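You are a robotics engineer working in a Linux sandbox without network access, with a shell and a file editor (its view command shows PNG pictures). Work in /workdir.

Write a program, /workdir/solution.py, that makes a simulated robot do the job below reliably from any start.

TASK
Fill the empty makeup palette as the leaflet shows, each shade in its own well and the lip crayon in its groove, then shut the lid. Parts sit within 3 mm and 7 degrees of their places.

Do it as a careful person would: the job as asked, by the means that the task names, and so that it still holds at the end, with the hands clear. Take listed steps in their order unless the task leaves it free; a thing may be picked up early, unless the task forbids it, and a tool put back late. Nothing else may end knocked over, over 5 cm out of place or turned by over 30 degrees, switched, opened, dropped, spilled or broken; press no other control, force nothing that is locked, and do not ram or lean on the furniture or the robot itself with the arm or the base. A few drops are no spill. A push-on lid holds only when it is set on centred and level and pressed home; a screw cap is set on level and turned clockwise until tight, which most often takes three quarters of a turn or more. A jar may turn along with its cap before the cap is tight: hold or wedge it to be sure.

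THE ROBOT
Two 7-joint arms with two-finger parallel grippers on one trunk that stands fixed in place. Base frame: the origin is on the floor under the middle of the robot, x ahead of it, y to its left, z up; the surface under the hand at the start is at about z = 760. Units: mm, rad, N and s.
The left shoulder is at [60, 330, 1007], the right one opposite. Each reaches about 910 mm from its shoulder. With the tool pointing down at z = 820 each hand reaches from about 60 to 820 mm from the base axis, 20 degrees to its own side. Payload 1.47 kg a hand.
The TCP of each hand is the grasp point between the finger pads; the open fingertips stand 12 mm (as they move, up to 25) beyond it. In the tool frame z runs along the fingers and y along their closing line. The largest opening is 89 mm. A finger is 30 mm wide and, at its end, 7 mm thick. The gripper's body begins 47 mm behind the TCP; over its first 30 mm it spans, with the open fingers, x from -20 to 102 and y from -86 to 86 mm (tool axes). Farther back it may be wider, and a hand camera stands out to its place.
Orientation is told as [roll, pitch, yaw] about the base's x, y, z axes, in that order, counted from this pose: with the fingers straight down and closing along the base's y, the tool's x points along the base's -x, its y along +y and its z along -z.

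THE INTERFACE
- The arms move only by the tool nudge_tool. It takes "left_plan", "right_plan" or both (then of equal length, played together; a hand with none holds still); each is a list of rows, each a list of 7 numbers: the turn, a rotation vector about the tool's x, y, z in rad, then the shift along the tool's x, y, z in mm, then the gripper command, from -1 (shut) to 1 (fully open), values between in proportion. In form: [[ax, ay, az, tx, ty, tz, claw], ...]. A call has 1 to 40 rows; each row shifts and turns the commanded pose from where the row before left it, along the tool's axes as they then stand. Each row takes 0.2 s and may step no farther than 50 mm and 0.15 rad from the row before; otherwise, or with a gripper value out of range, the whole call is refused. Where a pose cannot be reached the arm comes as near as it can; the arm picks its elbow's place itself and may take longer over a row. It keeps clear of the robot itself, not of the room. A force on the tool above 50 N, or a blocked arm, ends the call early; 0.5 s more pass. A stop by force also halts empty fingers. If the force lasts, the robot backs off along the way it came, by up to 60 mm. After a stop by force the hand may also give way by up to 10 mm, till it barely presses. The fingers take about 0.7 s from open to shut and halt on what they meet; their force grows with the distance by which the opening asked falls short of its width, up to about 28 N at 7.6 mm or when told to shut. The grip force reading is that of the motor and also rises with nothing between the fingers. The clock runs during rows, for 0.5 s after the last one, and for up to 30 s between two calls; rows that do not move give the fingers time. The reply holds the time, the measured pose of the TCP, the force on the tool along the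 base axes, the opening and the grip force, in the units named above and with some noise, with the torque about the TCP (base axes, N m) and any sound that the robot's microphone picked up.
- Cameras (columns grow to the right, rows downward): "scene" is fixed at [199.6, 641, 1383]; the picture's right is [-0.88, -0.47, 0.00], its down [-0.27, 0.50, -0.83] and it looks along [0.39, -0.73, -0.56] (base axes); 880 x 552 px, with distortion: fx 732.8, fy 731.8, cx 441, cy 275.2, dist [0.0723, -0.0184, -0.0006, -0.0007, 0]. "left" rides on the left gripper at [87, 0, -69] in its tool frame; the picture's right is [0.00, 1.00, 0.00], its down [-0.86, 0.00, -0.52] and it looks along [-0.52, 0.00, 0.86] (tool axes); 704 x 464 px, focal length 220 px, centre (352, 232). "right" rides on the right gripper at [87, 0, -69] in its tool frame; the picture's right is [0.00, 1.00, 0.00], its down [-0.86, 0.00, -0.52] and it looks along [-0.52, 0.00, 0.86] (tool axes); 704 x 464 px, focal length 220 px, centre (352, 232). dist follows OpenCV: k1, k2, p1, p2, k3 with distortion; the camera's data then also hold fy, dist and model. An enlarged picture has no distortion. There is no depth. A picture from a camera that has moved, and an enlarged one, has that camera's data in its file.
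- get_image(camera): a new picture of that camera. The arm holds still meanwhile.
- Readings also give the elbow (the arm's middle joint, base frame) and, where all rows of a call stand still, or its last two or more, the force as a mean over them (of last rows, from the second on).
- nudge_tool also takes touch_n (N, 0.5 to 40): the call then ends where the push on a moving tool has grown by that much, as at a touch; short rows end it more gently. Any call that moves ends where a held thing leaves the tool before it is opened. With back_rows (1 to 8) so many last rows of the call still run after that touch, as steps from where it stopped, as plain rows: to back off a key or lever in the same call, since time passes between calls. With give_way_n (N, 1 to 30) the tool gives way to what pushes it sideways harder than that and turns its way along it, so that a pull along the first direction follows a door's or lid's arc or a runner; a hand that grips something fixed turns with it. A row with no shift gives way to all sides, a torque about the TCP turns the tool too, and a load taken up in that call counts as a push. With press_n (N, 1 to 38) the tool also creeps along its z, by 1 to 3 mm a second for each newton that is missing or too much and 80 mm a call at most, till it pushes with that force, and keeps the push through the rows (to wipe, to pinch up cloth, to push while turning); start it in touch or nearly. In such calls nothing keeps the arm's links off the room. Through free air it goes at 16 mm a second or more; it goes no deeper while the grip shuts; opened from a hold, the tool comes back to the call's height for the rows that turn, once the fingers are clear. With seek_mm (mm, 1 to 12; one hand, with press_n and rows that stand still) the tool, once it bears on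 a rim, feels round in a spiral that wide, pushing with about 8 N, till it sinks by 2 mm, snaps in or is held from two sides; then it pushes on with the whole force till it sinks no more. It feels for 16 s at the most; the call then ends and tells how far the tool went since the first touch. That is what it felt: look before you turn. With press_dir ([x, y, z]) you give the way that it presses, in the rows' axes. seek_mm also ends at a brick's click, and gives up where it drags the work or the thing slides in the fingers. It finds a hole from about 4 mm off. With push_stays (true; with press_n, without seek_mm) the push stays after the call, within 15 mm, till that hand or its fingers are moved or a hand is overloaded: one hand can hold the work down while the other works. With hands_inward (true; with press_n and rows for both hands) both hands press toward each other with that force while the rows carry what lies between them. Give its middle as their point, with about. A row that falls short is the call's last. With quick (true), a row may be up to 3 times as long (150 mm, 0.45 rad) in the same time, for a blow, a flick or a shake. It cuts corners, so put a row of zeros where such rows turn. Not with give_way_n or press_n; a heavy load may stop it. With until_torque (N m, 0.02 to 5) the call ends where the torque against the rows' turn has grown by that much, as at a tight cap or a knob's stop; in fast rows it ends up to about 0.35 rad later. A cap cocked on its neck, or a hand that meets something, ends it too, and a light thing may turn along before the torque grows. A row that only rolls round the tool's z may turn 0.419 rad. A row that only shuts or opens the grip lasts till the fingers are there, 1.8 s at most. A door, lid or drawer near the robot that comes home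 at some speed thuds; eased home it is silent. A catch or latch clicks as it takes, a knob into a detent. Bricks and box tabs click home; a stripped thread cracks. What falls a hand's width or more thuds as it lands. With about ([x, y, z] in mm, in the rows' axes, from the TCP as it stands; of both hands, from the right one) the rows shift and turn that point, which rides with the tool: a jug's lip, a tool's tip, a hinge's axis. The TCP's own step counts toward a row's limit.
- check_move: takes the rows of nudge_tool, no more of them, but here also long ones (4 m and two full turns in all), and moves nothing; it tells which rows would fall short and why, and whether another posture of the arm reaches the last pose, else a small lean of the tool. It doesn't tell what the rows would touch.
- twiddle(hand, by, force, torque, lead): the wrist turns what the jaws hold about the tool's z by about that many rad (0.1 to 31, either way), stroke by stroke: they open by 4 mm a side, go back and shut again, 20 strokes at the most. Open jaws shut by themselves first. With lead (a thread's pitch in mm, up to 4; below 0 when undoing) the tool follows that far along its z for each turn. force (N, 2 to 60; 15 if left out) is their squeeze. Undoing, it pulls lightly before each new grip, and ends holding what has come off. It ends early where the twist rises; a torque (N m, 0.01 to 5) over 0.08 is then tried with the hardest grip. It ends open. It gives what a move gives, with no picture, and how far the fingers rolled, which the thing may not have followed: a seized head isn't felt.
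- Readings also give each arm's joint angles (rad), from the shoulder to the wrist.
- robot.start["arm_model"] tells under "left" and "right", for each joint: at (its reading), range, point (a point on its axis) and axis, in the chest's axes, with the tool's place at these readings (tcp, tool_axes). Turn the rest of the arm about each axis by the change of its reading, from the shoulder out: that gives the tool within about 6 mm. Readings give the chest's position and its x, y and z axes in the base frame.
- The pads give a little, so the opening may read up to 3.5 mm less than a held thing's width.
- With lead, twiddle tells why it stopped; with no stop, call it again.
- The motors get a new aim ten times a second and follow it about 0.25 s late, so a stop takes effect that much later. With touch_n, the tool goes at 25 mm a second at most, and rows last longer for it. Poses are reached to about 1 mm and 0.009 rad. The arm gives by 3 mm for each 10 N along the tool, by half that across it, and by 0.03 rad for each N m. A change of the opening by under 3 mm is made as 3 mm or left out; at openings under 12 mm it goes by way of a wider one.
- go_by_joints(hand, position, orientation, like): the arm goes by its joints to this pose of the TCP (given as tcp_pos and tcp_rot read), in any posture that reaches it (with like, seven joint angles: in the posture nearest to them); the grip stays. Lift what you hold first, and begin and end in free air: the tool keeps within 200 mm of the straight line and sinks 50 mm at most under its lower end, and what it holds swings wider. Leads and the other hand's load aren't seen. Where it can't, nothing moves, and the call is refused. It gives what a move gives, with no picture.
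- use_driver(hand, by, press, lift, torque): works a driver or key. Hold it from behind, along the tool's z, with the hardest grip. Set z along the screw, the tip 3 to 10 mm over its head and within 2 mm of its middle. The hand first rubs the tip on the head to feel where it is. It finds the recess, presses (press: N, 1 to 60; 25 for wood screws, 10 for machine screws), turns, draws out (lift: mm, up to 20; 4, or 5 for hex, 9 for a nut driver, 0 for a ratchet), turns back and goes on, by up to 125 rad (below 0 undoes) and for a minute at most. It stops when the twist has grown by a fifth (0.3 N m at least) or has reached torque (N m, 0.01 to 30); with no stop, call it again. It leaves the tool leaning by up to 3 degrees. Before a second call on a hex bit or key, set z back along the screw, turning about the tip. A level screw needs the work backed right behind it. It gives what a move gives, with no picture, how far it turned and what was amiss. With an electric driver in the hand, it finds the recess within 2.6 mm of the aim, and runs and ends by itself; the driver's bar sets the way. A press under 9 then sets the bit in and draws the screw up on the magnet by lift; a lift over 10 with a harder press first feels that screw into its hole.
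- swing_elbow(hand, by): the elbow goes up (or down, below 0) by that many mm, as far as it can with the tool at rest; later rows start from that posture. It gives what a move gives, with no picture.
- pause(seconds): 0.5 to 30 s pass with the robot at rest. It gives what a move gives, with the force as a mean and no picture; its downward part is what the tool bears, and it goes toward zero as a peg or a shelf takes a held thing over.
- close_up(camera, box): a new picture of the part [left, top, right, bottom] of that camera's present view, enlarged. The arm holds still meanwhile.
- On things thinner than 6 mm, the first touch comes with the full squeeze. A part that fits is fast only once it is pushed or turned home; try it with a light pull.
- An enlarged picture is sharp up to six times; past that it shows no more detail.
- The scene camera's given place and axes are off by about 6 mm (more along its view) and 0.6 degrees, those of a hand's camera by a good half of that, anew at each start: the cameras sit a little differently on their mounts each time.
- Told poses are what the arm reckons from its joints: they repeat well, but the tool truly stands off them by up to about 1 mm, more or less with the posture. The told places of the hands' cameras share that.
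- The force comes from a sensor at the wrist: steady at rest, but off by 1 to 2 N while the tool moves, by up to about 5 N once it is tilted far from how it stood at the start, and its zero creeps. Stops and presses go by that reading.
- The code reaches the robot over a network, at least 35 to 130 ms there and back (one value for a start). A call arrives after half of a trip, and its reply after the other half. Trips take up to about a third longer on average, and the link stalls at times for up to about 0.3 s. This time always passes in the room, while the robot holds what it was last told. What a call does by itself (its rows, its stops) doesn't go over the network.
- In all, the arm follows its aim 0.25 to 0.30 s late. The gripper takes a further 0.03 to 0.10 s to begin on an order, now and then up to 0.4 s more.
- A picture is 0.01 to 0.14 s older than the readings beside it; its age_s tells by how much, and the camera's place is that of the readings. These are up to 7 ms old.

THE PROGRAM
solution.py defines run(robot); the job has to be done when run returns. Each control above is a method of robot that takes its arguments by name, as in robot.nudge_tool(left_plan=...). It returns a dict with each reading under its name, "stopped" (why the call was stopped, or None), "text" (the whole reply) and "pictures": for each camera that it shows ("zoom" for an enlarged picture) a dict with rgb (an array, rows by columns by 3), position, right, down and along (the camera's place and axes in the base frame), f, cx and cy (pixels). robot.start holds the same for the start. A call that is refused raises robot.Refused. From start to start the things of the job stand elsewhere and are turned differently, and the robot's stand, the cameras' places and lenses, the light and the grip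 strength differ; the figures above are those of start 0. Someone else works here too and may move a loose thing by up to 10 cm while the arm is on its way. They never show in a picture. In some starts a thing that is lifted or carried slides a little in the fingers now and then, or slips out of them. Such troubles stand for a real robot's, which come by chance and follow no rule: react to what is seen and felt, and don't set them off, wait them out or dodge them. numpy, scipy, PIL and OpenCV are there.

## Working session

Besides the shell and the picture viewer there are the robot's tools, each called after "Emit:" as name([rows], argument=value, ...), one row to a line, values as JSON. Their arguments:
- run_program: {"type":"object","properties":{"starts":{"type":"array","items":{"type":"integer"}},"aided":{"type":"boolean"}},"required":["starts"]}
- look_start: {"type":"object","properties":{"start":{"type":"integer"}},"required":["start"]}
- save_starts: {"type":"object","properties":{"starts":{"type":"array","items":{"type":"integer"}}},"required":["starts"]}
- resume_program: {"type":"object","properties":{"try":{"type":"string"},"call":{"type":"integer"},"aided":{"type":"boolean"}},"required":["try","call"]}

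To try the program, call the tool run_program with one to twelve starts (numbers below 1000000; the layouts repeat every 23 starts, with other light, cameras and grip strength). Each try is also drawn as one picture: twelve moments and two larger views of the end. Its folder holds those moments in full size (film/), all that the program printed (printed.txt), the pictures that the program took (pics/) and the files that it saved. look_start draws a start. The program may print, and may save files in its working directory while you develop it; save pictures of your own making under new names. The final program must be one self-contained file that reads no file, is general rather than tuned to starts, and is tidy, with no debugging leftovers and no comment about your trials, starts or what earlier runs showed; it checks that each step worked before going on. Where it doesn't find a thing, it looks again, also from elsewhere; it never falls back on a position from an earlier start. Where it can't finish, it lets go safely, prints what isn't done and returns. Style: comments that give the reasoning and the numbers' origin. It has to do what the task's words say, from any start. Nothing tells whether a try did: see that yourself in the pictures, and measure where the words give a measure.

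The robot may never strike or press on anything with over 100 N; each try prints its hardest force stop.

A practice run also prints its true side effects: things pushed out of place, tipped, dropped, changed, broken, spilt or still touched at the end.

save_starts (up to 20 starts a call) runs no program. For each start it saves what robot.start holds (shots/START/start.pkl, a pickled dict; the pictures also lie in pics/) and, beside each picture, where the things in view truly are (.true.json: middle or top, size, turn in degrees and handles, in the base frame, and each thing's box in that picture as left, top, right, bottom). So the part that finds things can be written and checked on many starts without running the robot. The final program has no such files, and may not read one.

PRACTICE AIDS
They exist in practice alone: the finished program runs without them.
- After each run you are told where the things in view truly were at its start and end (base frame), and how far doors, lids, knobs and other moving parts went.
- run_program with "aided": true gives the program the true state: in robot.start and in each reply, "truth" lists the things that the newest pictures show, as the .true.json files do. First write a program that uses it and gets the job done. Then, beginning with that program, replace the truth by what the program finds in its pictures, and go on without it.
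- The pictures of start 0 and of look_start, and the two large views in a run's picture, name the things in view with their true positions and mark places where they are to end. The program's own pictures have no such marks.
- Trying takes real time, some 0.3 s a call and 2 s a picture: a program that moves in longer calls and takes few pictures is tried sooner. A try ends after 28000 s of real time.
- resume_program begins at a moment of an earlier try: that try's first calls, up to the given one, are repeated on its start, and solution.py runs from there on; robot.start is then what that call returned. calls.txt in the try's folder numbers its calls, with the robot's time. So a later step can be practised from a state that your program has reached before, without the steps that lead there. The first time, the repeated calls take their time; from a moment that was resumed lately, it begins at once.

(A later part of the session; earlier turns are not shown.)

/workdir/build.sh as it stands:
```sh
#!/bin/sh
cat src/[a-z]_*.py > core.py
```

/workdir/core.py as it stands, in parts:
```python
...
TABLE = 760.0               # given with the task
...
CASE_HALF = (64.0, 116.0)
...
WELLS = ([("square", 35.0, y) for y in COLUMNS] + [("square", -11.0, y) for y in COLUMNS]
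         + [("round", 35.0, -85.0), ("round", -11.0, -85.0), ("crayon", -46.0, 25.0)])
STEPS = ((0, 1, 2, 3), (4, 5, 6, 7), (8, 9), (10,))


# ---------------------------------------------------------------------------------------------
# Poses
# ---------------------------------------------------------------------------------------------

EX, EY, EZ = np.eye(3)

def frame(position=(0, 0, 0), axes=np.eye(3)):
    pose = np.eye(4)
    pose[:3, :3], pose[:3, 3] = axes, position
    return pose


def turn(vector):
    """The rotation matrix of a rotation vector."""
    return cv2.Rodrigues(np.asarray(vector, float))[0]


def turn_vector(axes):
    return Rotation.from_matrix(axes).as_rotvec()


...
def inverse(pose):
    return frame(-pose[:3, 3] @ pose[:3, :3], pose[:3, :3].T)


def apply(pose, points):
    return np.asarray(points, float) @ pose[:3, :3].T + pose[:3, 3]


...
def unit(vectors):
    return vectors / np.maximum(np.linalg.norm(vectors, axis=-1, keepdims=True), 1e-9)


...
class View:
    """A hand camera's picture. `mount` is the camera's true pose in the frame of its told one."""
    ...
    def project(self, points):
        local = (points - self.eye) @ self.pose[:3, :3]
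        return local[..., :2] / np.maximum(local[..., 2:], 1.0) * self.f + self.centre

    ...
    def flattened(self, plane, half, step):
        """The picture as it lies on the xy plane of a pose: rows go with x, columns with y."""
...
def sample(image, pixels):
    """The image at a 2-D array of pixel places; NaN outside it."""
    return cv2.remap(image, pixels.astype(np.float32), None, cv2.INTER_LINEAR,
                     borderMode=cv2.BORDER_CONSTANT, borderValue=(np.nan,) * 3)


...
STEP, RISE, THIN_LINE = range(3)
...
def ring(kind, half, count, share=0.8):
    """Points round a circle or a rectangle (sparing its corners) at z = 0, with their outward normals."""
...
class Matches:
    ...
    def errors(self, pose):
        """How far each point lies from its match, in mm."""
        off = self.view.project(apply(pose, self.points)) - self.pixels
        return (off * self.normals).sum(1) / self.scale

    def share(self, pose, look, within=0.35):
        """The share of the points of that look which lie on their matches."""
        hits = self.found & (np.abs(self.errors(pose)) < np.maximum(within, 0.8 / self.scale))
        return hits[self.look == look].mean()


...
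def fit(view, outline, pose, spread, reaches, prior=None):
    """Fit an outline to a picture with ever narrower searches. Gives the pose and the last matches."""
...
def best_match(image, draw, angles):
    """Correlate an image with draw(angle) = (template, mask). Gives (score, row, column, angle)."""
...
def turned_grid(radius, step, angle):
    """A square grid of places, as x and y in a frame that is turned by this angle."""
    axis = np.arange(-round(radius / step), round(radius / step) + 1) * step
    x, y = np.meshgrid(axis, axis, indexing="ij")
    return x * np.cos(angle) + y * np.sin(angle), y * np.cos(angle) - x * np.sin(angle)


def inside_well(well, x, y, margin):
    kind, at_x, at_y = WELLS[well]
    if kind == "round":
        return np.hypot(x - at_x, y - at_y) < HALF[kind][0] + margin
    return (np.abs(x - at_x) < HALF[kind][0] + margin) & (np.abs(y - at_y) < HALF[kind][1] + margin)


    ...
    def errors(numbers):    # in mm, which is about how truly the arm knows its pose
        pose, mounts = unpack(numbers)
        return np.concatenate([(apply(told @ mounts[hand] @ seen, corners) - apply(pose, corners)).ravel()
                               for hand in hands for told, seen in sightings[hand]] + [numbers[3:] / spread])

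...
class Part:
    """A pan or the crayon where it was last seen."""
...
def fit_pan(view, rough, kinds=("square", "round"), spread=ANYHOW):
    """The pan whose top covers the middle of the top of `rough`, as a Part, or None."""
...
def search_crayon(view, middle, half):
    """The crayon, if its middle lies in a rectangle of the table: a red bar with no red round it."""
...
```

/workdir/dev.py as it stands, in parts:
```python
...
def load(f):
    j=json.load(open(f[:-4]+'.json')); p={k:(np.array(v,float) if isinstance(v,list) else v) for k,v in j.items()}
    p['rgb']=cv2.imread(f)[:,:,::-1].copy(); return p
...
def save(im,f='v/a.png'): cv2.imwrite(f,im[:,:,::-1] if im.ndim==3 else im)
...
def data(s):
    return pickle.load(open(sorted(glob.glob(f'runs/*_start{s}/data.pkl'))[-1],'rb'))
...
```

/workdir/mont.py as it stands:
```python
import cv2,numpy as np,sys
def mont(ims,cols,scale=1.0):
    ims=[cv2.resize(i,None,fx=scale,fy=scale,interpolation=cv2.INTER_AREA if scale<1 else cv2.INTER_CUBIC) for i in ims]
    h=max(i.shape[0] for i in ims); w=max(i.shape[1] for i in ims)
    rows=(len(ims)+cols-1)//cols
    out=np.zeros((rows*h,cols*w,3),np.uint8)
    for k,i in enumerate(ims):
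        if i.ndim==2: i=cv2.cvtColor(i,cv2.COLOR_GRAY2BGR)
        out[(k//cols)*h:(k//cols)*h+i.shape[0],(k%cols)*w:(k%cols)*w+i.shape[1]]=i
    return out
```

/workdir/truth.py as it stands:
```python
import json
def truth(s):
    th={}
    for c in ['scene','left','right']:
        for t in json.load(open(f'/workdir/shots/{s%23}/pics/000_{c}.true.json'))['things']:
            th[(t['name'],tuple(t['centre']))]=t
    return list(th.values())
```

View /workdir/v/a.png

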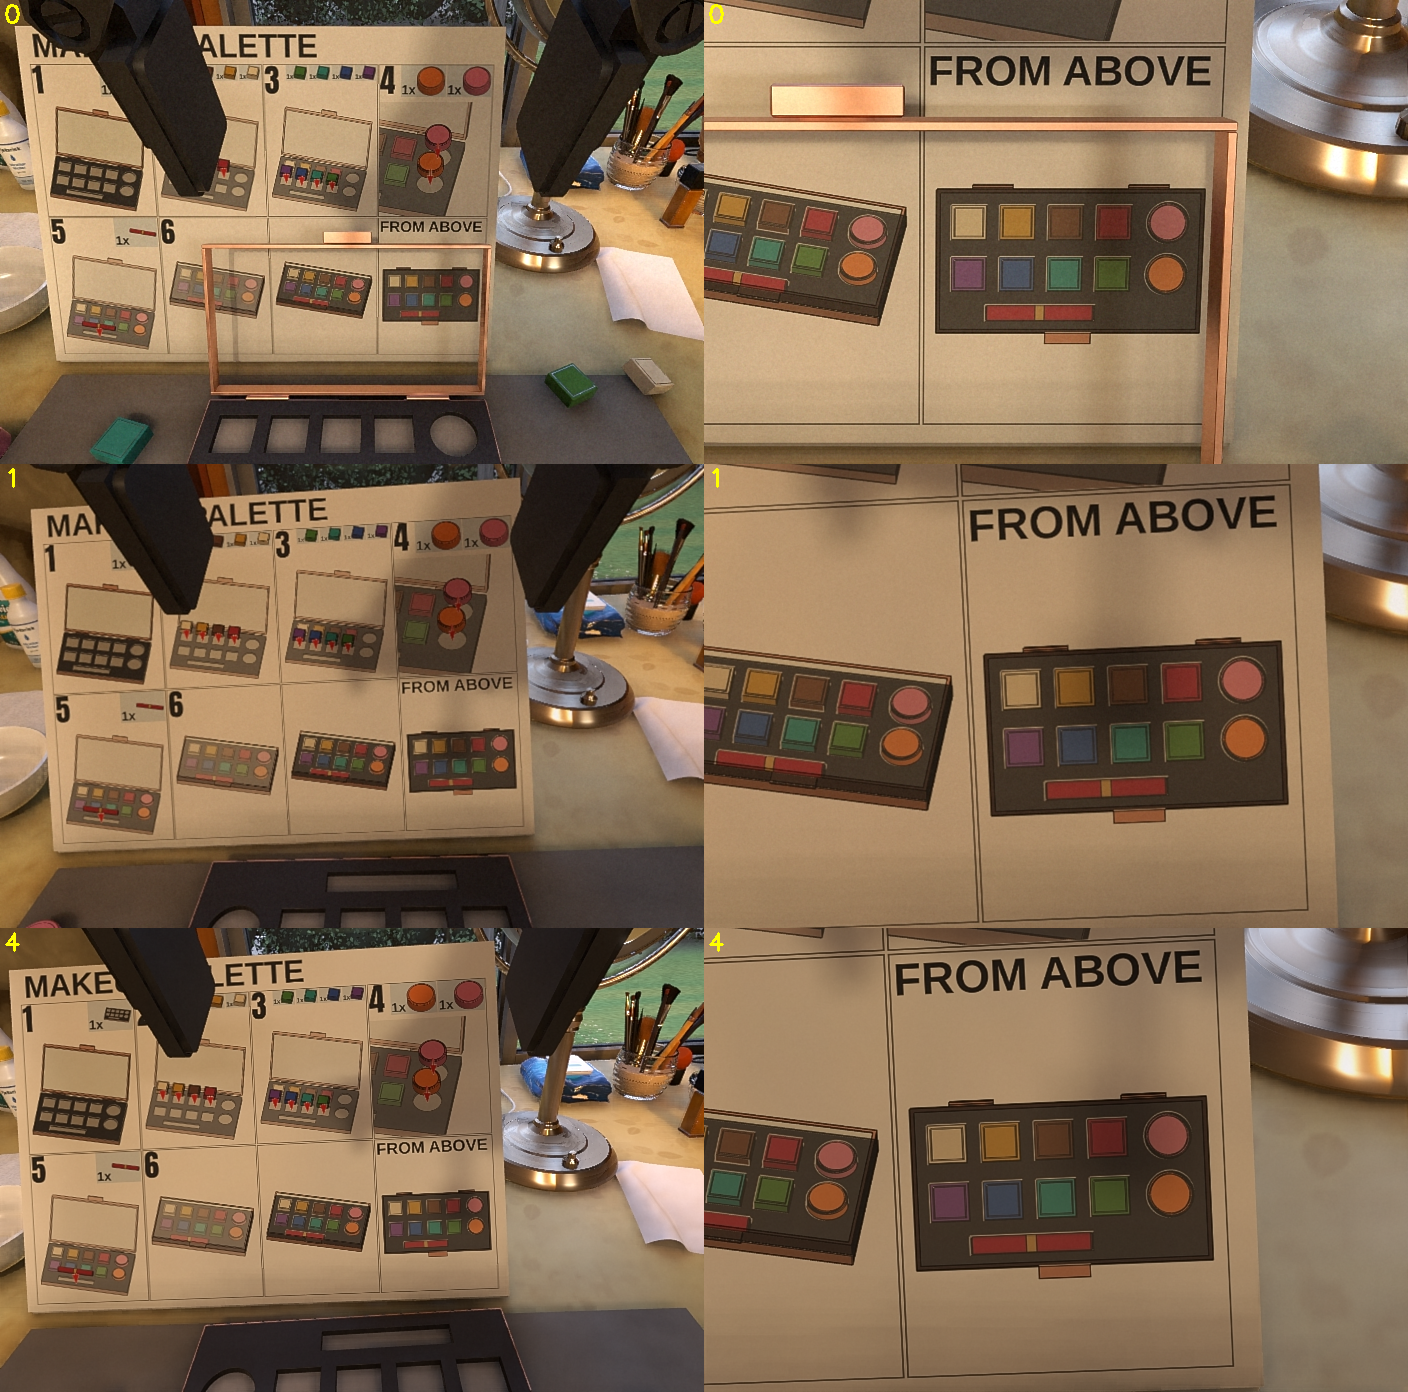

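```bash
cd /workdir && cat > t_leaf0.py <<'E'
from core import *
from dev import *
np.set_printoptions(suppress=True,precision=3,linewidth=170)
M=pickle.load(open('cal.pkl','rb'))
# triangulate hand-picked corners: start 1 leaflet view (rot 180) with the sheet's foot on the table
s=4; D=data(s); V={ (m['tag'],m['hand'],i):View(m['pic'],M[s][1][m['hand']]) for i,m in enumerate(D['meta'])}
ims=[]
for lean in (33,35,37):
  a=np.radians(lean); A=np.array([[np.sin(a),0,np.cos(a)],[0,1,0],[-np.cos(a),0,np.sin(a)]]).T
  P=frame((652+248,-70+75,893),A)
  v=[v for k,v in V.items() if k[0]=='leaflet'][0]
  f,_=v.flattened(P,(190,230),1.0); ims.append(np.clip(np.exp(np.nan_to_num(f))-25,0,255).astype(np.uint8)[::-1,::-1])
v=[v for k,v in V.items() if k[0]=='survey']
a=np.radians(35); A=np.array([[np.sin(a),0,np.cos(a)],[0,1,0],[-np.cos(a),0,np.sin(a)]]).T;P=frame((652+248,-70+75,893),A)
for w in v[1:]:
  f,_=w.flattened(P,(190,230),1.0); ims.append(np.clip(np.exp(np.nan_to_num(f))-25,0,255).astype(np.uint8)[::-1,::-1])
out=[]
for i in ims:
    i=i.copy(); i[::50,:,:]=(0,255,255); i[:,::50]=(0,255,255); out.append(i)
save(mont(out,3))
from truth import truth
print([t for t in truth(4) if 'leaf' in t['name'] or 'instr' in t['name'] or 'sheet' in t['name']][:1], {t['name'] for s in range(23) for t in truth(s)})
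E
python t_leaf0.py
```

```text
[] {'blush refill', 'refill case', 'lip crayon', 'swatch card', 'palette leaflet', 'refill case lid', 'project board', 'eyeshadow refill', 'bangle'}
```

View /workdir/v/a.png

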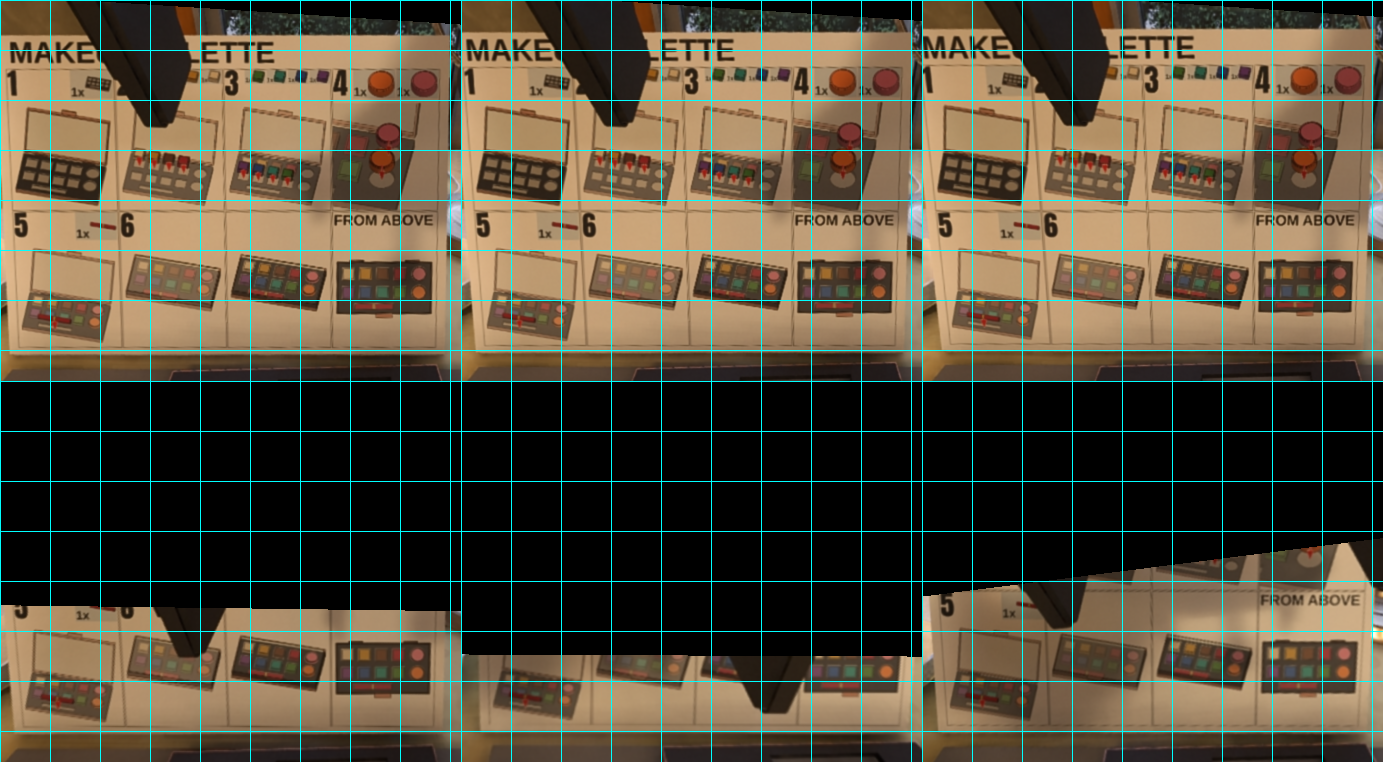

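```bash
cd /workdir && python - <<'E'
from truth import truth
for s in range(23):
    T=truth(s); b=[t for t in T if t['name']=='project board']; c=[t for t in T if t['name']=='refill case'][0]
    b=b[0]['centre'] if b else None
    print(s,b,c['centre'][:2],c['yaw'],[(t['name'][:6],[t['centre'][i]-b[i] for i in (0,1)],t['centre'][2],t.get('size'),t.get('yaw')) for t in T if t['name'] in('swatch card',)], [[t['centre'][i]-b[i] for i in (0,1)] for t in T if t['name']=='bangle'],sum('refill' in t['name'] and 'case' not in t['name'] or 'crayon' in t['name'] for t in T))
print([t for s in range(23) for t in truth(s) if 'leaflet' in t['name']][:2])
E
```

```text
0 [602.0, -20.0, 765.0] [637.0, -20.0] -90.0 [] [] 11
1 [652.0, -70.0, 765.0] [712.0, -55.0] 89.0 [] [[25.0, 380.0]] 11
2 [502.0, 80.0, 765.0] [537.0, 80.0] -90.0 [('swatch', [163.0, -440.0], 760.0, [100.0, 70.0, 1.0], -84.0)] [[73.0, 378.0]] 11
3 [602.0, 30.0, 765.0] [637.0, 30.0] -90.0 [] [[38.0, 422.0]] 11
4 [652.0, -70.0, 765.0] [714.0, -75.0] 92.0 [] [[47.0, 415.0]] 11
5 [502.0, -70.0, 765.0] [537.0, -70.0] -90.0 [] [[52.0, 412.0]] 11
6 [602.0, -120.0, 765.0] [637.0, -120.0] -90.0 [] [[54.0, 360.0]] 11
7 [502.0, 30.0, 765.0] [537.0, 30.0] -90.0 [] [[22.0, 397.0]] 11
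8 [602.0, -120.0, 765.0] [637.0, -120.0] -90.0 [] [[49.0, 450.0]] 11
9 [602.0, 80.0, 765.0] [637.0, 80.0] -90.0 [] [] 11
10 [552.0, 30.0, 765.0] [587.0, 30.0] -90.0 [] [[31.0, 374.0]] 11
11 [602.0, -70.0, 765.0] [637.0, -70.0] -90.0 [] [] 11
12 [652.0, -70.0, 765.0] [687.0, -70.0] -90.0 [] [] 11
13 [644.0, -63.0, 765.0] [679.0, -63.0] -89.0 [] [[43.0, 411.0]] 11
14 [602.0, 80.0, 765.0] [637.0, 80.0] -90.0 [] [] 11
15 [552.0, -20.0, 765.0] [587.0, -20.0] -90.0 [] [] 11
16 [552.0, 30.0, 765.0] [587.0, 30.0] -90.0 [] [[37.0, 395.0]] 11
17 [600.0, -68.0, 765.0] [635.0, -68.0] -90.0 [] [] 11
18 [552.0, -101.0, 765.0] [608.0, -108.0] 89.0 [] [[77.0, 339.0]] 11
19 [552.0, -70.0, 765.0] [587.0, -70.0] -90.0 [] [] 11
20 [602.0, -20.0, 765.0] [637.0, -20.0] -90.0 [] [[61.0, 356.0]] 11
21 [552.0, 30.0, 765.0] [587.0, 30.0] -90.0 [] [[40.0, 383.0]] 11
22 [552.0, -20.0, 765.0] [587.0, -20.0] -90.0 [] [] 11
[{'name': 'palette leaflet', 'centre': [750.0, 105.0, 893.0], 'size': [420.0, 193.0, 265.0], 'yaw': -90.0, 'tilt': 0, 'foot_top_z': [760.0, 1025.0], 'box': [366, 274, 679, 464]}, {'name': 'palette leaflet', 'centre': [850.0, -45.0, 893.0], 'size': [420.0, 193.0, 265.0], 'yaw': -90.0, 'tilt': 0, 'foot_top_z': [760.0, 1025.0], 'box': [379, 303, 668, 464]}]
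```

```bash
cd /workdir && cat > t_leaf0.py <<'E'
from core import *
from dev import *
np.set_printoptions(suppress=True,precision=2,linewidth=170)
M=pickle.load(open('cal.pkl','rb'))
def slant(p,a): return frame(p,turn((a-np.pi/2)*EY))
def rect(h):
    e,o=ring('square',h,72,.9); return lambda eye:[(e,np.cross(EZ,o),o,RISE)]
ims=[]
for s,bx,by in ((4,652,-70),(1,652,-70),(12,652,-70),(0,602,-20),(7,502,30)):
  D=data(s); V=[View(m['pic'],M[s][1][m['hand']]) for m in D['meta'] if m['tag'] in('leaflet','panel','survey')]
  lf=[View(m['pic'],M[s][1][m['hand']]) for m in D['meta'] if m['tag'] in('leaflet',)][0]
  pn=[View(m['pic'],M[s][1][m['hand']]) for m in D['meta'] if m['tag'] in('panel',)][0]
  P=slant((bx+232,by+75,893),np.radians(31))
  f,_=lf.flattened(P,(190,230),1.0); i=np.clip(np.exp(np.nan_to_num(f))-25,0,255).astype(np.uint8)[::-1,::-1].copy(); i[40::50,:,:]=(0,255,255); i[:,20::70]=(0,255,255); ims.append(i)
  for hh in ((25.2,45.6),):
    Q=P@frame((-92,-147,0))
    q,mt=fit(pn,rect(hh),Q,(20,20,20,.2,.2,.1),(10,7,4,2,1,.5))
    print(s,q[:3,3]-[bx,by,0],np.degrees(turn_vector(q[:3,:3]))+[0,90,0],mt.found.mean(),np.median(abs(mt.errors(q))))
    for w in V:
        q2,mt=fit(w,rect(hh),q,(20,20,.01,1e-4,1e-4,1e-4),(6,4,2,1,.8))
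        if mt.found.mean()>.6: print('    ',w.eye,(inverse(q)@q2)[:2,3],mt.found.mean().round(2))
save(mont(ims,3))
E
python t_leaf0.py
```

```text
4 [182.84 -76.63 822.71] [ 0.77 31.25  0.24] 1.0 0.05869707566502768
     [ 602.48 -118.26 1067.49] [0.62 0.18] 1.0
     [ 582.32  -98.18 1060.38] [0.03 0.11] 1.0
     [ 582.32  -98.28 1060.38] [-0. -0.] 1.0
     [ 598.45  -26.56 1041.43] [ 0.73 -0.15] 1.0
1 [183.09 -77.02 822.33] [ 0.48 30.93  0.09] 1.0 0.0387167179992616
     [ 601.22  -97.14 1063.1 ] [0.62 0.06] 1.0
     [ 584.41  -76.45 1064.4 ] [ 0.04 -0.03] 1.0
     [ 584.41  -76.35 1064.4 ] [ 0. -0.] 1.0
     [ 589.12   -6.58 1048.65] [0.18 0.64] 1.0
12 [183.19 -74.98 823.2 ] [ 0.82 31.22  0.31] 1.0 0.051122300225264025
     [ 581.39 -107.59 1072.64] [0.11 0.8 ] 1.0
     [ 561.12  -88.06 1073.24] [0.05 0.06] 1.0
     [ 561.12  -88.06 1073.34] [0.   0.01] 1.0
     [ 571.88  -23.17 1051.97] [-0.1   0.24] 1.0
0 [183.11 -76.93 822.33] [ 0.59 31.49  0.2 ] 1.0 0.03257804478745133
     [ 530.48  -59.7  1071.32] [-0.61  0.54] 1.0
     [ 511.33  -40.02 1078.13] [-0.03  0.07] 1.0
     [ 511.53  -40.12 1078.13] [-0.01  0.  ] 1.0
7 [182.84 -76.67 822.01] [ 0.71 31.18  0.21] 1.0 0.061757214567318586
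     [ 430.98   -7.94 1068.27] [0.47 0.46] 0.68
     [ 413.78   13.25 1074.52] [ 0.33 -0.08] 1.0
     [ 413.78   13.25 1074.52] [-0.01 -0.01] 1.0
     [ 428.13   68.85 1074.81] [0.93 0.76] 0.71
```

View /workdir/v/a.png

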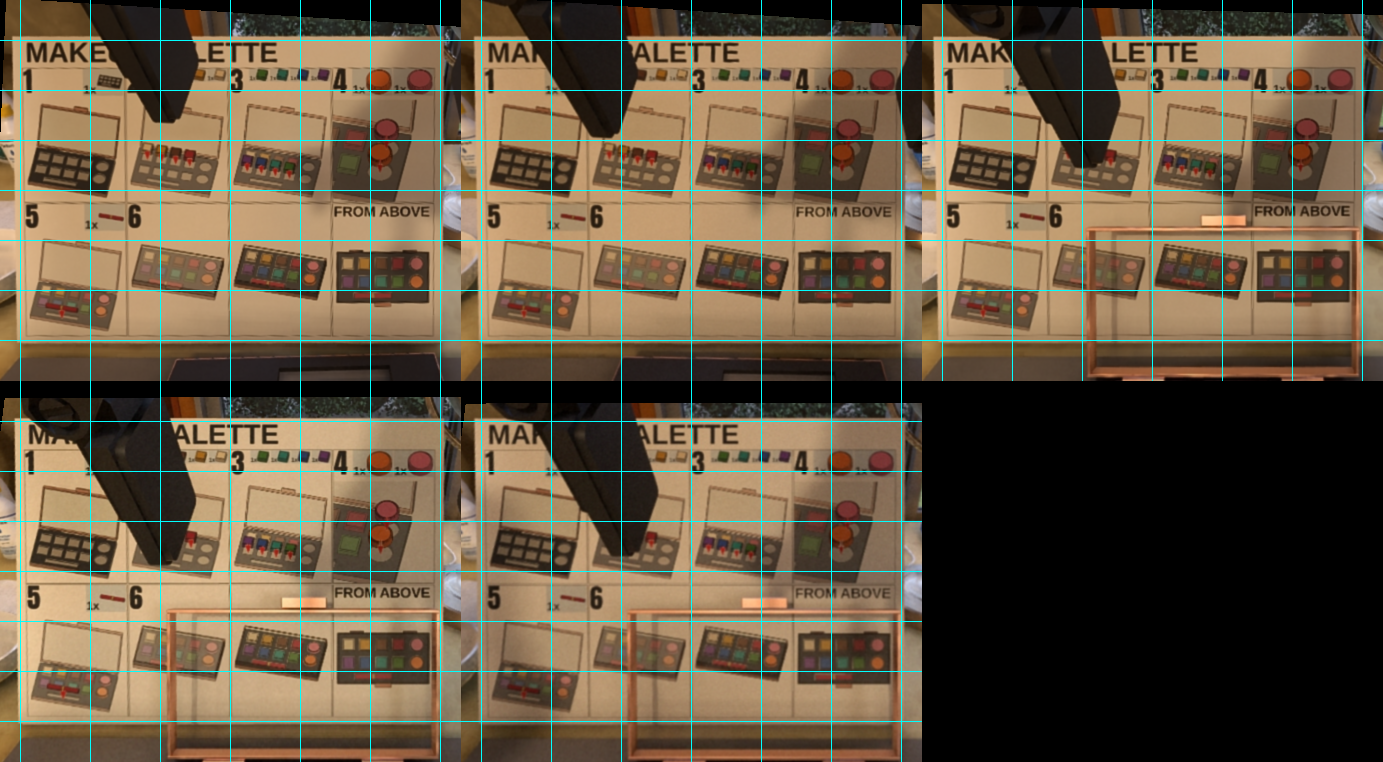

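```bash
cd /workdir && python - <<'E'
s=open('/workdir/src/a_head.py').read()
s=s.replace('''STEPS = ((0, 1, 2, 3), (4, 5, 6, 7), (8, 9), (10,))
''','''STEPS = ((0, 1, 2, 3), (4, 5, 6, 7), (8, 9), (10,))

# The leaflet leans back on its stand. Its frame is that of its drawing "from above", laid like the palette's.
LEAFLET_LEAN = np.radians(31)
DRAWING_SCALE = 0.393
DRAWING_Z = TABLE + 62
LEAFLET_BOX = ((-75, -62, -25), (240, 366, 0))
''')
open('/workdir/src/a_head.py','w').write(s)
E
cat > src/d_leaflet.py <<'E'


# ---------------------------------------------------------------------------------------------
# Reading the leaflet
# ---------------------------------------------------------------------------------------------

def drawing_outline(_eye):
    edge, out = ring("square", np.multiply(CASE_HALF, DRAWING_SCALE), 72, 0.9)
    return [(edge, np.cross(EZ, out), out, RISE)]


def search_drawing(view, case):
    """The rough pose of the drawing "from above": an upright dark deck with coloured wells, on light paper."""
    step = 1.0

    def draw(angle):
        x, y = np.divide(turned_grid(56, step, angle), DRAWING_SCALE)
        wells = np.any([inside_well(well, x, y, -1) for well in range(len(WELLS))], axis=0)
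        paper = (np.abs(x) > CASE_HALF[0]) | (np.abs(y) > CASE_HALF[1])
        return (paper + 0.6 * wells).astype(np.float32), (np.abs(x) < CASE_HALF[0] + 22) & (np.abs(y) < CASE_HALF[1] + 6)

    found = []
    for behind in range(100, 220, 20):
        plane = frame((case[0, 3] + behind, case[1, 3], DRAWING_Z), turn((LEAFLET_LEAN - np.pi / 2) * EY))
        flat, points = view.flattened(plane, (90, 260), step)
        bright = flat.max(-1)
        bright = np.where(np.isnan(bright), np.nanmedian(bright), bright)
        score, row, column, angle = best_match(bright, draw, np.radians((-4, 0, 4)))
        found.append((score, behind, frame(points[row, column], plane[:3, :3] @ turn(angle * EZ))))
    return max(found)[2]


def read_drawing(view, rough):
    """The leaflet's pose and the colour of each pan's well, or None where the drawing isn't seen whole."""
    pose, matches = fit(view, drawing_outline, rough, (20, 20, 30, 0.1, 0.03, 0.1), (4, 3, 2, 1, 0.6))
    if matches.share(pose, RISE) < 0.7:
        return None
    patch = np.stack(np.meshgrid(*[np.linspace(-8, 8, 7)] * 2, [0]), -1)[:, :, 0]
    colours = []
    for _, x, y in WELLS[:10]:
        seen = sample(view.rgb, view.project(apply(pose, (patch + (x, y, 0)) * DRAWING_SCALE))).reshape(-1, 3)
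        # A well is of one colour unless the lid's frame crosses it.
        if not np.log(seen + 25).std(0).max() < 0.1:
            return None
        colours.append(np.median(seen, axis=0))
    return pose, colours


def shade(colour):
    """A colour's hue and saturation as a point in the plane; its brightness tells only of the light."""
    red, green, blue = np.asarray(colour, float) / max(colour)
    return np.array([red - (green + blue) / 2, (green - blue) * np.sqrt(0.75)])


def shade_gaps(pans, colours):
    """How unlike each pan (rows) is to each well's colour in the leaflet (columns)."""
    gaps = np.array([[np.linalg.norm(shade(pan.colour) - shade(colour)) for colour in colours] for pan in pans])
    return gaps + 10 * np.array([[pan.kind != kind for kind, _, _ in WELLS[:10]] for pan in pans])
E
./build.sh; cat > t_leaf.py <<'E'
from core import *
from dev import *
import time
np.set_printoptions(suppress=True,precision=1,linewidth=170)
M=pickle.load(open('cal.pkl','rb')); out={}
for s in range(13):
    D=data(s); case,mounts=M[s]
    g=lambda tag:[View(m['pic'],mounts[m['hand']]) for m in D['meta'] if m['tag']==tag][0]
    t=time.time(); r=search_drawing(g('leaflet'),case); res=read_drawing(g('panel'),r)
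    print(s,r[:3,3]-case[:3,3],None if res is None else res[0][:3,3]-case[:3,3],round(time.time()-t,1))
    pans=[]
    for m in D['meta']:
        if m['tag']=='part' and 'crayon' not in m['thing']['name']:
            p=fit_pan(View(m['pic'],mounts[m['hand']]),frame(m['thing']['centre']))
            if p: pans.append((p.kind,p.colour))
    out[s]=(None if res is None else res[1],pans)
pickle.dump(out,open('colours.pkl','wb'))
E
python t_leaf.py; cat > t_col.py <<'E'
from core import *
from dev import *
C=pickle.load(open('colours.pkl','rb')); im=np.zeros((13*44,820,3),np.uint8); plot=np.full((800,800,3),255,np.uint8)
for s,(L,P) in C.items():
    if L is None: continue
    pans=[Part(k,None,c,3) for k,c in P]; G=shade_gaps(pans,L)**2; r,c=linear_sum_assignment(G); base=G[r,c].sum()
    alt=[]
    for i,j in zip(r,c):
        H=G.copy(); H[i,j]=100; a,b=linear_sum_assignment(H); alt.append((round(float(H[a,b].sum()-base),3),int(j)))
        im[s*44:s*44+20,j*80:j*80+78]=L[j]; im[s*44+20:s*44+40,j*80:j*80+78]=pans[i].colour
        for col,rad in ((L[j],3),(pans[i].colour,7)):
            cv2.circle(plot,tuple((400+400*shade(col)*[1,-1]).astype(int).tolist()),rad,np.asarray(C[0][0][j],float).tolist(),-1 if rad==3 else 2)
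    print(s,sorted(alt)[:3],np.sqrt(G[r,c].max()).round(2))
save(mont([im,plot],2))
E
python t_col.py
```

```text
0 [143.1 -75.   47.1] [147.7 -76.   42.8] 0.5
1 [121.5 -91.   44.6] [122.9 -91.4  42.6] 0.5
2 [143.1 -75.   47.1] [147.7 -76.2  42.6] 0.5
3 [155.9 -78.   35.1] [148.1 -76.4  42.5] 0.5
4 [120.5 -71.   42.9] [120.4 -71.2  43. ] 0.5
5 [143.1 -75.   47.1] [147.7 -76.5  42.2] 0.5
6 [155.9 -78.   35.1] [148.2 -76.6  42.6] 0.5
7 [155.9 -78.   35.1] [147.5 -76.6  42.3] 0.5
8 [143.1 -75.   47.1] [147.  -75.7  43. ] 0.5
9 [143.1 -75.   47.1] [147.2 -75.6  43.7] 0.4
10 [143.1 -75.   47.1] [147.2 -76.   43.2] 0.5
11 [143.1 -75.   47.1] [148.2 -76.4  42.6] 0.5
12 [143.1 -75.   47.1] [147.3 -76.1  43.5] 0.4
0 [(0.028, 8), (0.028, 9), (0.042, 1)] 0.39
1 [(0.063, 1), (0.063, 2), (0.098, 0)] 0.39
2 [(0.025, 2), (0.03, 8), (0.03, 9)] 0.44
3 [(0.035, 1), (0.064, 2), (0.078, 0)] 0.39
4 [(0.063, 1), (0.063, 2), (0.079, 0)] 0.45
5 [(0.057, 1), (0.057, 2), (0.116, 0)] 0.45
6 [(0.052, 1), (0.052, 2), (0.092, 0)] 0.48
7 [(0.053, 1), (0.053, 2), (0.12, 3)] 0.39
8 [(0.057, 1), (0.057, 2), (0.069, 0)] 0.41
9 [(0.069, 0), (0.069, 2), (0.079, 1)] 0.32
10 [(0.018, 7), (0.025, 6), (0.043, 2)] 0.42
11 [(0.059, 1), (0.059, 2), (0.086, 0)] 0.42
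12 [(0.055, 1), (0.055, 2), (0.076, 0)] 0.35
```

View /workdir/v/a.png

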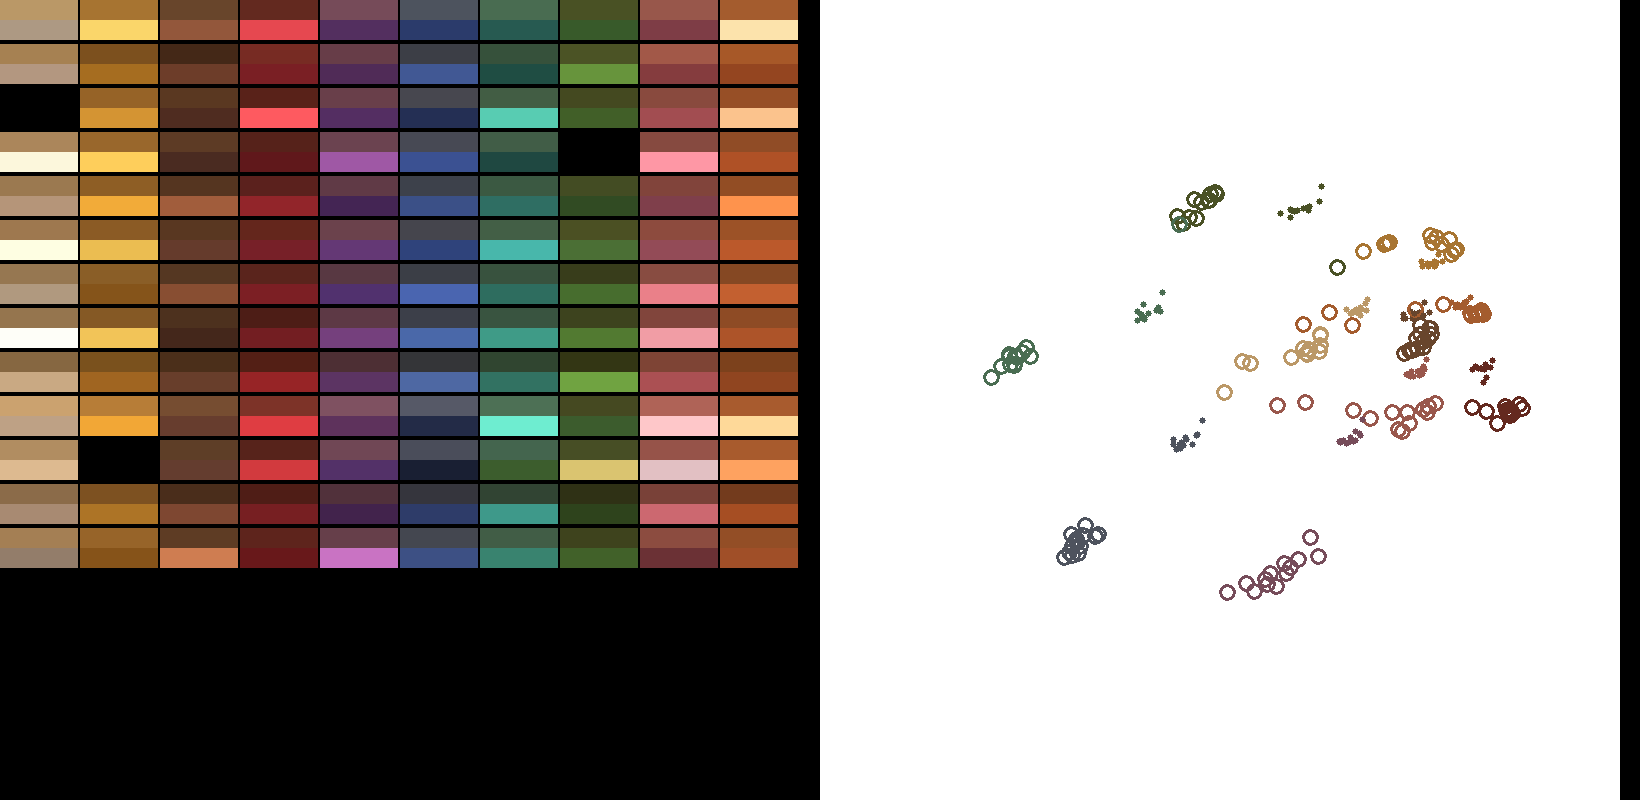

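```bash
cd /workdir && python - <<'E'
s=open('/workdir/src/d_leaflet.py').read()
s=s.replace('''    colours = []
    for _, x, y in WELLS[:10]:
        seen = sample(view.rgb, view.project(apply(pose, (patch + (x, y, 0)) * DRAWING_SCALE))).reshape(-1, 3)
        # A well is of one colour unless the lid's frame crosses it.
        if not np.log(seen + 25).std(0).max() < 0.1:
            return None
        colours.append(np.median(seen, axis=0))
    return pose, colours
''','''
    def seen(x, y):
        return sample(view.rgb, view.project(apply(pose, (patch + (x, y, 0)) * DRAWING_SCALE))).reshape(-1, 3)

    wells = np.array([seen(x, y) for _, x, y in WELLS[:10]])
    # A well is of one colour unless the lid's frame crosses it.
    if not np.log(wells + 25).std(1).max() < 0.1:
        return None
    # The bare paper above and below the drawing tells the colour of the light.
    paper = np.nanmedian(np.vstack([seen(x, y) for x in (-95, 95) for y in (-80, -40, 40, 80)]), axis=0)
    return pose, np.median(wells, axis=1) / paper
''')
open('/workdir/src/d_leaflet.py','w').write(s)
E
./build.sh; python t_leaf.py >/dev/null; sed -i 's/=L\[j\]/=np.clip(L[j]*200,0,255)/; s/np.asarray(C\[0\]\[0\]\[j\],float)/np.asarray(C[0][0][j]*200,float)/' t_col.py; python t_col.py
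```

```text
0 [(0.044, 8), (0.044, 9), (0.058, 1)] 0.25
1 [(0.099, 1), (0.099, 2), (0.143, 3)] 0.25
2 [(0.053, 8), (0.053, 9), (0.095, 2)] 0.22
3 [(0.08, 0), (0.094, 1), (0.094, 2)] 0.21
4 [(0.095, 1), (0.095, 2), (0.115, 0)] 0.22
5 [(0.091, 1), (0.091, 2), (0.141, 3)] 0.21
6 [(0.08, 1), (0.08, 2), (0.133, 0)] 0.24
7 [(0.077, 1), (0.077, 2), (0.142, 3)] 0.2
8 [(0.094, 1), (0.094, 2), (0.102, 0)] 0.24
9 [(0.092, 0), (0.092, 2), (0.115, 1)] 0.22
10 [(0.056, 1), (0.056, 2), (0.072, 0)] 0.19
11 [(0.092, 1), (0.092, 2), (0.129, 0)] 0.21
12 [(0.086, 1), (0.086, 2), (0.112, 0)] 0.23
```

View /workdir/v/a.png

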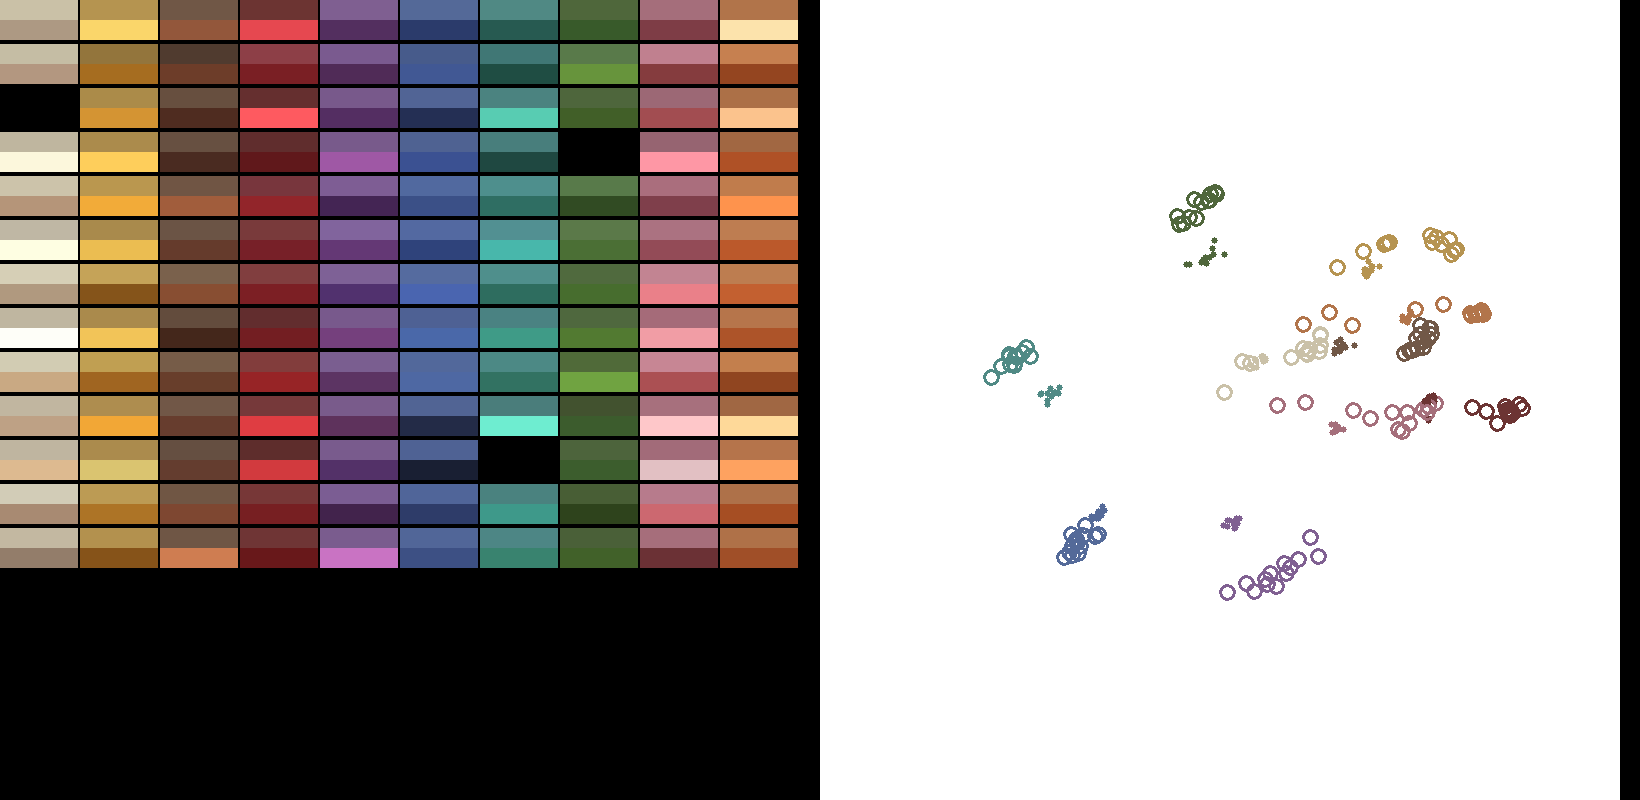

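```bash
cd /workdir && python - <<'E'
s=open('/workdir/src/d_leaflet.py').read()
s=s.replace('''    """A colour's hue and saturation as a point in the plane; its brightness tells only of the light."""
    red, green, blue = np.asarray(colour, float) / max(colour)
    return np.array([red - (green + blue) / 2, (green - blue) * np.sqrt(0.75)])
''','''    """A colour as a point in the plane. Hue counts most: sunlight changes brightness and bleaches."""
    red, green, blue = np.asarray(colour, float) / max(colour)
    point = np.array([red - (green + blue) / 2, (green - blue) * np.sqrt(0.75)])
    return point / (np.linalg.norm(point) + 0.15)
''')
open('/workdir/src/d_leaflet.py','w').write(s)
E
./build.sh; python t_col.py; cat > t1.py <<'E'
from core import *
from dev import *
np.set_printoptions(suppress=True,precision=2,linewidth=170)
for s in range(0,23,2):
    S=pickle.load(open(f'shots/{s}/start.pkl','rb'))
    print(s,S['chest position'],S['left_tcp_pos'],S['left_tcp_rot'][2],S['left_joint angles'][6],S['right_tcp_pos'],S['right_tcp_rot'][2],S['right_joint angles'][6])
print([ (j['range'],j['point']) for j in S['arm_model']['left']['joints']] if 'joints' in S['arm_model']['left'] else S['arm_model']['left'])
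M=pickle.load(open('cal.pkl','rb')); ims=[]
for s in range(13):
    for m in data(s)['meta']:
        if m['tag']=='part' and 'crayon' in m['thing']['name']:
            t=m['thing']; v=View(m['pic'],M[s][1][m['hand']]); p=search_crayon(v,t['centre'][:2],(30,30))
            if p is None: print(s,'none'); continue
            print(s,p.pose[:3,3]-t['centre'],p.quality.round(2),end=' | ')
            n=unit((v.eye-p.pose[:3,3])-p.pose[:3,1]*((v.eye-p.pose[:3,3])@p.pose[:3,1])); P=frame(p.pose[:3,3]+7*n,np.column_stack([np.cross(p.pose[:3,1],n),p.pose[:3,1],n]))
            f,_=v.flattened(P,(12,60),.2); i=np.clip(np.exp(np.nan_to_num(f))-25,0,255).astype(np.uint8); i[:15,[62,300,538]]=(0,255,255); ims.append(i)
save(mont(ims,2))
E
python t1.py
```

```text
0 [(0.091, 0), (0.091, 1), (0.14, 2)] 0.25
1 [(0.111, 0), (0.111, 1), (0.12, 2)] 0.22
2 [(0.1, 1), (0.137, 2), (0.137, 3)] 0.18
3 [(0.141, 2), (0.141, 3), (0.184, 1)] 0.25
4 [(0.087, 0), (0.087, 1), (0.11, 2)] 0.23
5 [(0.169, 2), (0.169, 3), (0.173, 1)] 0.18
6 [(0.084, 1), (0.084, 2), (0.122, 0)] 0.21
7 [(0.16, 2), (0.16, 3), (0.166, 1)] 0.37
8 [(0.094, 0), (0.094, 1), (0.094, 2)] 0.25
9 [(0.1, 0), (0.1, 1), (0.116, 2)] 0.31
10 [(0.04, 0), (0.04, 1), (0.114, 2)] 0.2
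11 [(0.119, 0), (0.119, 1), (0.119, 2)] 0.29
12 [(0.079, 1), (0.079, 2), (0.098, 0)] 0.33
0 [-0.0, -0.1, 1007.0] [341.5, 191.0, 1109.2] -0.002 -2.426 [431.1, -168.6, 1048.7] -0.002 -2.426
2 [0.1, -0.0, 1007.0] [427.9, 319.7, 1057.6] 0.002 -2.791 [449.7, -107.2, 1005.8] -0.002 -2.621
4 [0.2, -0.0, 1007.1] [434.0, 161.2, 1064.3] -0.002 -2.667 [348.4, -178.2, 1104.7] 0.0 -2.409
6 [-0.0, -0.1, 1006.9] [450.6, 106.3, 1027.5] 0.0 -2.625 [470.7, -306.3, 1043.1] 0.0 -2.793
8 [-0.1, -0.0, 1007.0] [499.5, 100.7, 1029.6] -0.002 -2.649 [476.3, -322.6, 1012.2] -0.002 -2.763
10 [-0.0, -0.1, 1006.8] [403.6, 281.5, 1044.9] 0.0 -2.855 [443.5, -133.3, 1044.9] 0.0 -2.597
12 [-0.3, 0.0, 1007.0] [414.6, 206.3, 1052.5] 0.0 -2.714 [438.2, -250.7, 1088.9] 0.0 -2.386
14 [0.0, 0.0, 1006.9] [387.8, 252.7, 1111.2] 0.0 -2.428 [448.7, -113.0, 1030.8] 0.0 -2.625
16 [-0.0, 0.1, 1006.8] [407.3, 219.9, 1083.4] 0.0 -2.368 [386.6, -64.0, 1085.4] -0.002 -2.461
18 [-0.1, -0.1, 1007.0] [384.5, 75.3, 1104.6] 0.0 -2.47 [347.5, -180.8, 1108.4] 0.0 -2.41
20 [-0.1, -0.0, 1007.0] [423.2, 187.2, 1014.5] 0.0 -2.693 [421.2, -192.1, 1087.2] -0.002 -2.436
22 [-0.0, 0.1, 1007.1] [366.4, 137.4, 1107.7] -0.003 -2.429 [430.7, -168.1, 1049.1] 0.0 -2.428
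{'at': [1.05959, -0.42254, -0.38275, 2.01376, -0.15219, 1.52193, -2.42915], 'range': [[-3.05433, 3.05433], [-2.02458, 2.05949], [-3.05433, 3.05433], [-0.05236, 3.15905], [-3.05433, 3.05433], [-1.65806, 3.10669], [-3.05433, 3.05433]], 'point': [[60.0, 330.0, 0.0], [60.0, 330.0, 0.0], [1.2, 434.8, 267.2], [40.0, 405.6, 287.2], [308.9, 187.9, 347.5], [308.9, 187.9, 347.5], [366.3, 137.9, 250.6]], 'axis': [[0.0, 0.0, -1.0], [0.8721, 0.4893, 0.0], [0.2006, -0.3576, -0.9121], [0.6424, 0.7509, -0.1531], [-0.7542, 0.6549, 0.0472], [0.6556, 0.7551, -0.0016], [-0.0001, 0.0023, 1.0]], 'slides': [False, False, False, False, False, False, False], 'tcp': [366.3, 137.5, 100.8], 'tool_axes': [[-1.0, 0.0026, -0.0001], [0.0026, 1.0, -0.0023], [0.0001, -0.0023, -1.0]]}
0 [ 1.51 -0.49 -2.58] 1.0 | 1 [ 0.25 -0.35 -0.38] 0.91 | 2 [ 0.85  0.52 -0.12] 1.0 | 3 none
4 [ 0.26 -0.55  0.42] 0.97 | 5 [ 1.    0.09 -0.33] 0.94 | 6 [ 0.06  0.15 -0.25] 0.97 | 7 [ 0.39 -0.02 -0.15] 0.97 | 8 [ 1.8  -0.45 -1.01] 0.83 | 9 [ 2.4  -0.51 -0.51] 1.0 | 10 [ 0.66 -0.74 -0.08] 0.99 | 11 [ 0.38 -1.18  0.01] 0.97 | 12 [ 0.66  1.51 -0.08] 1.0 | 
```

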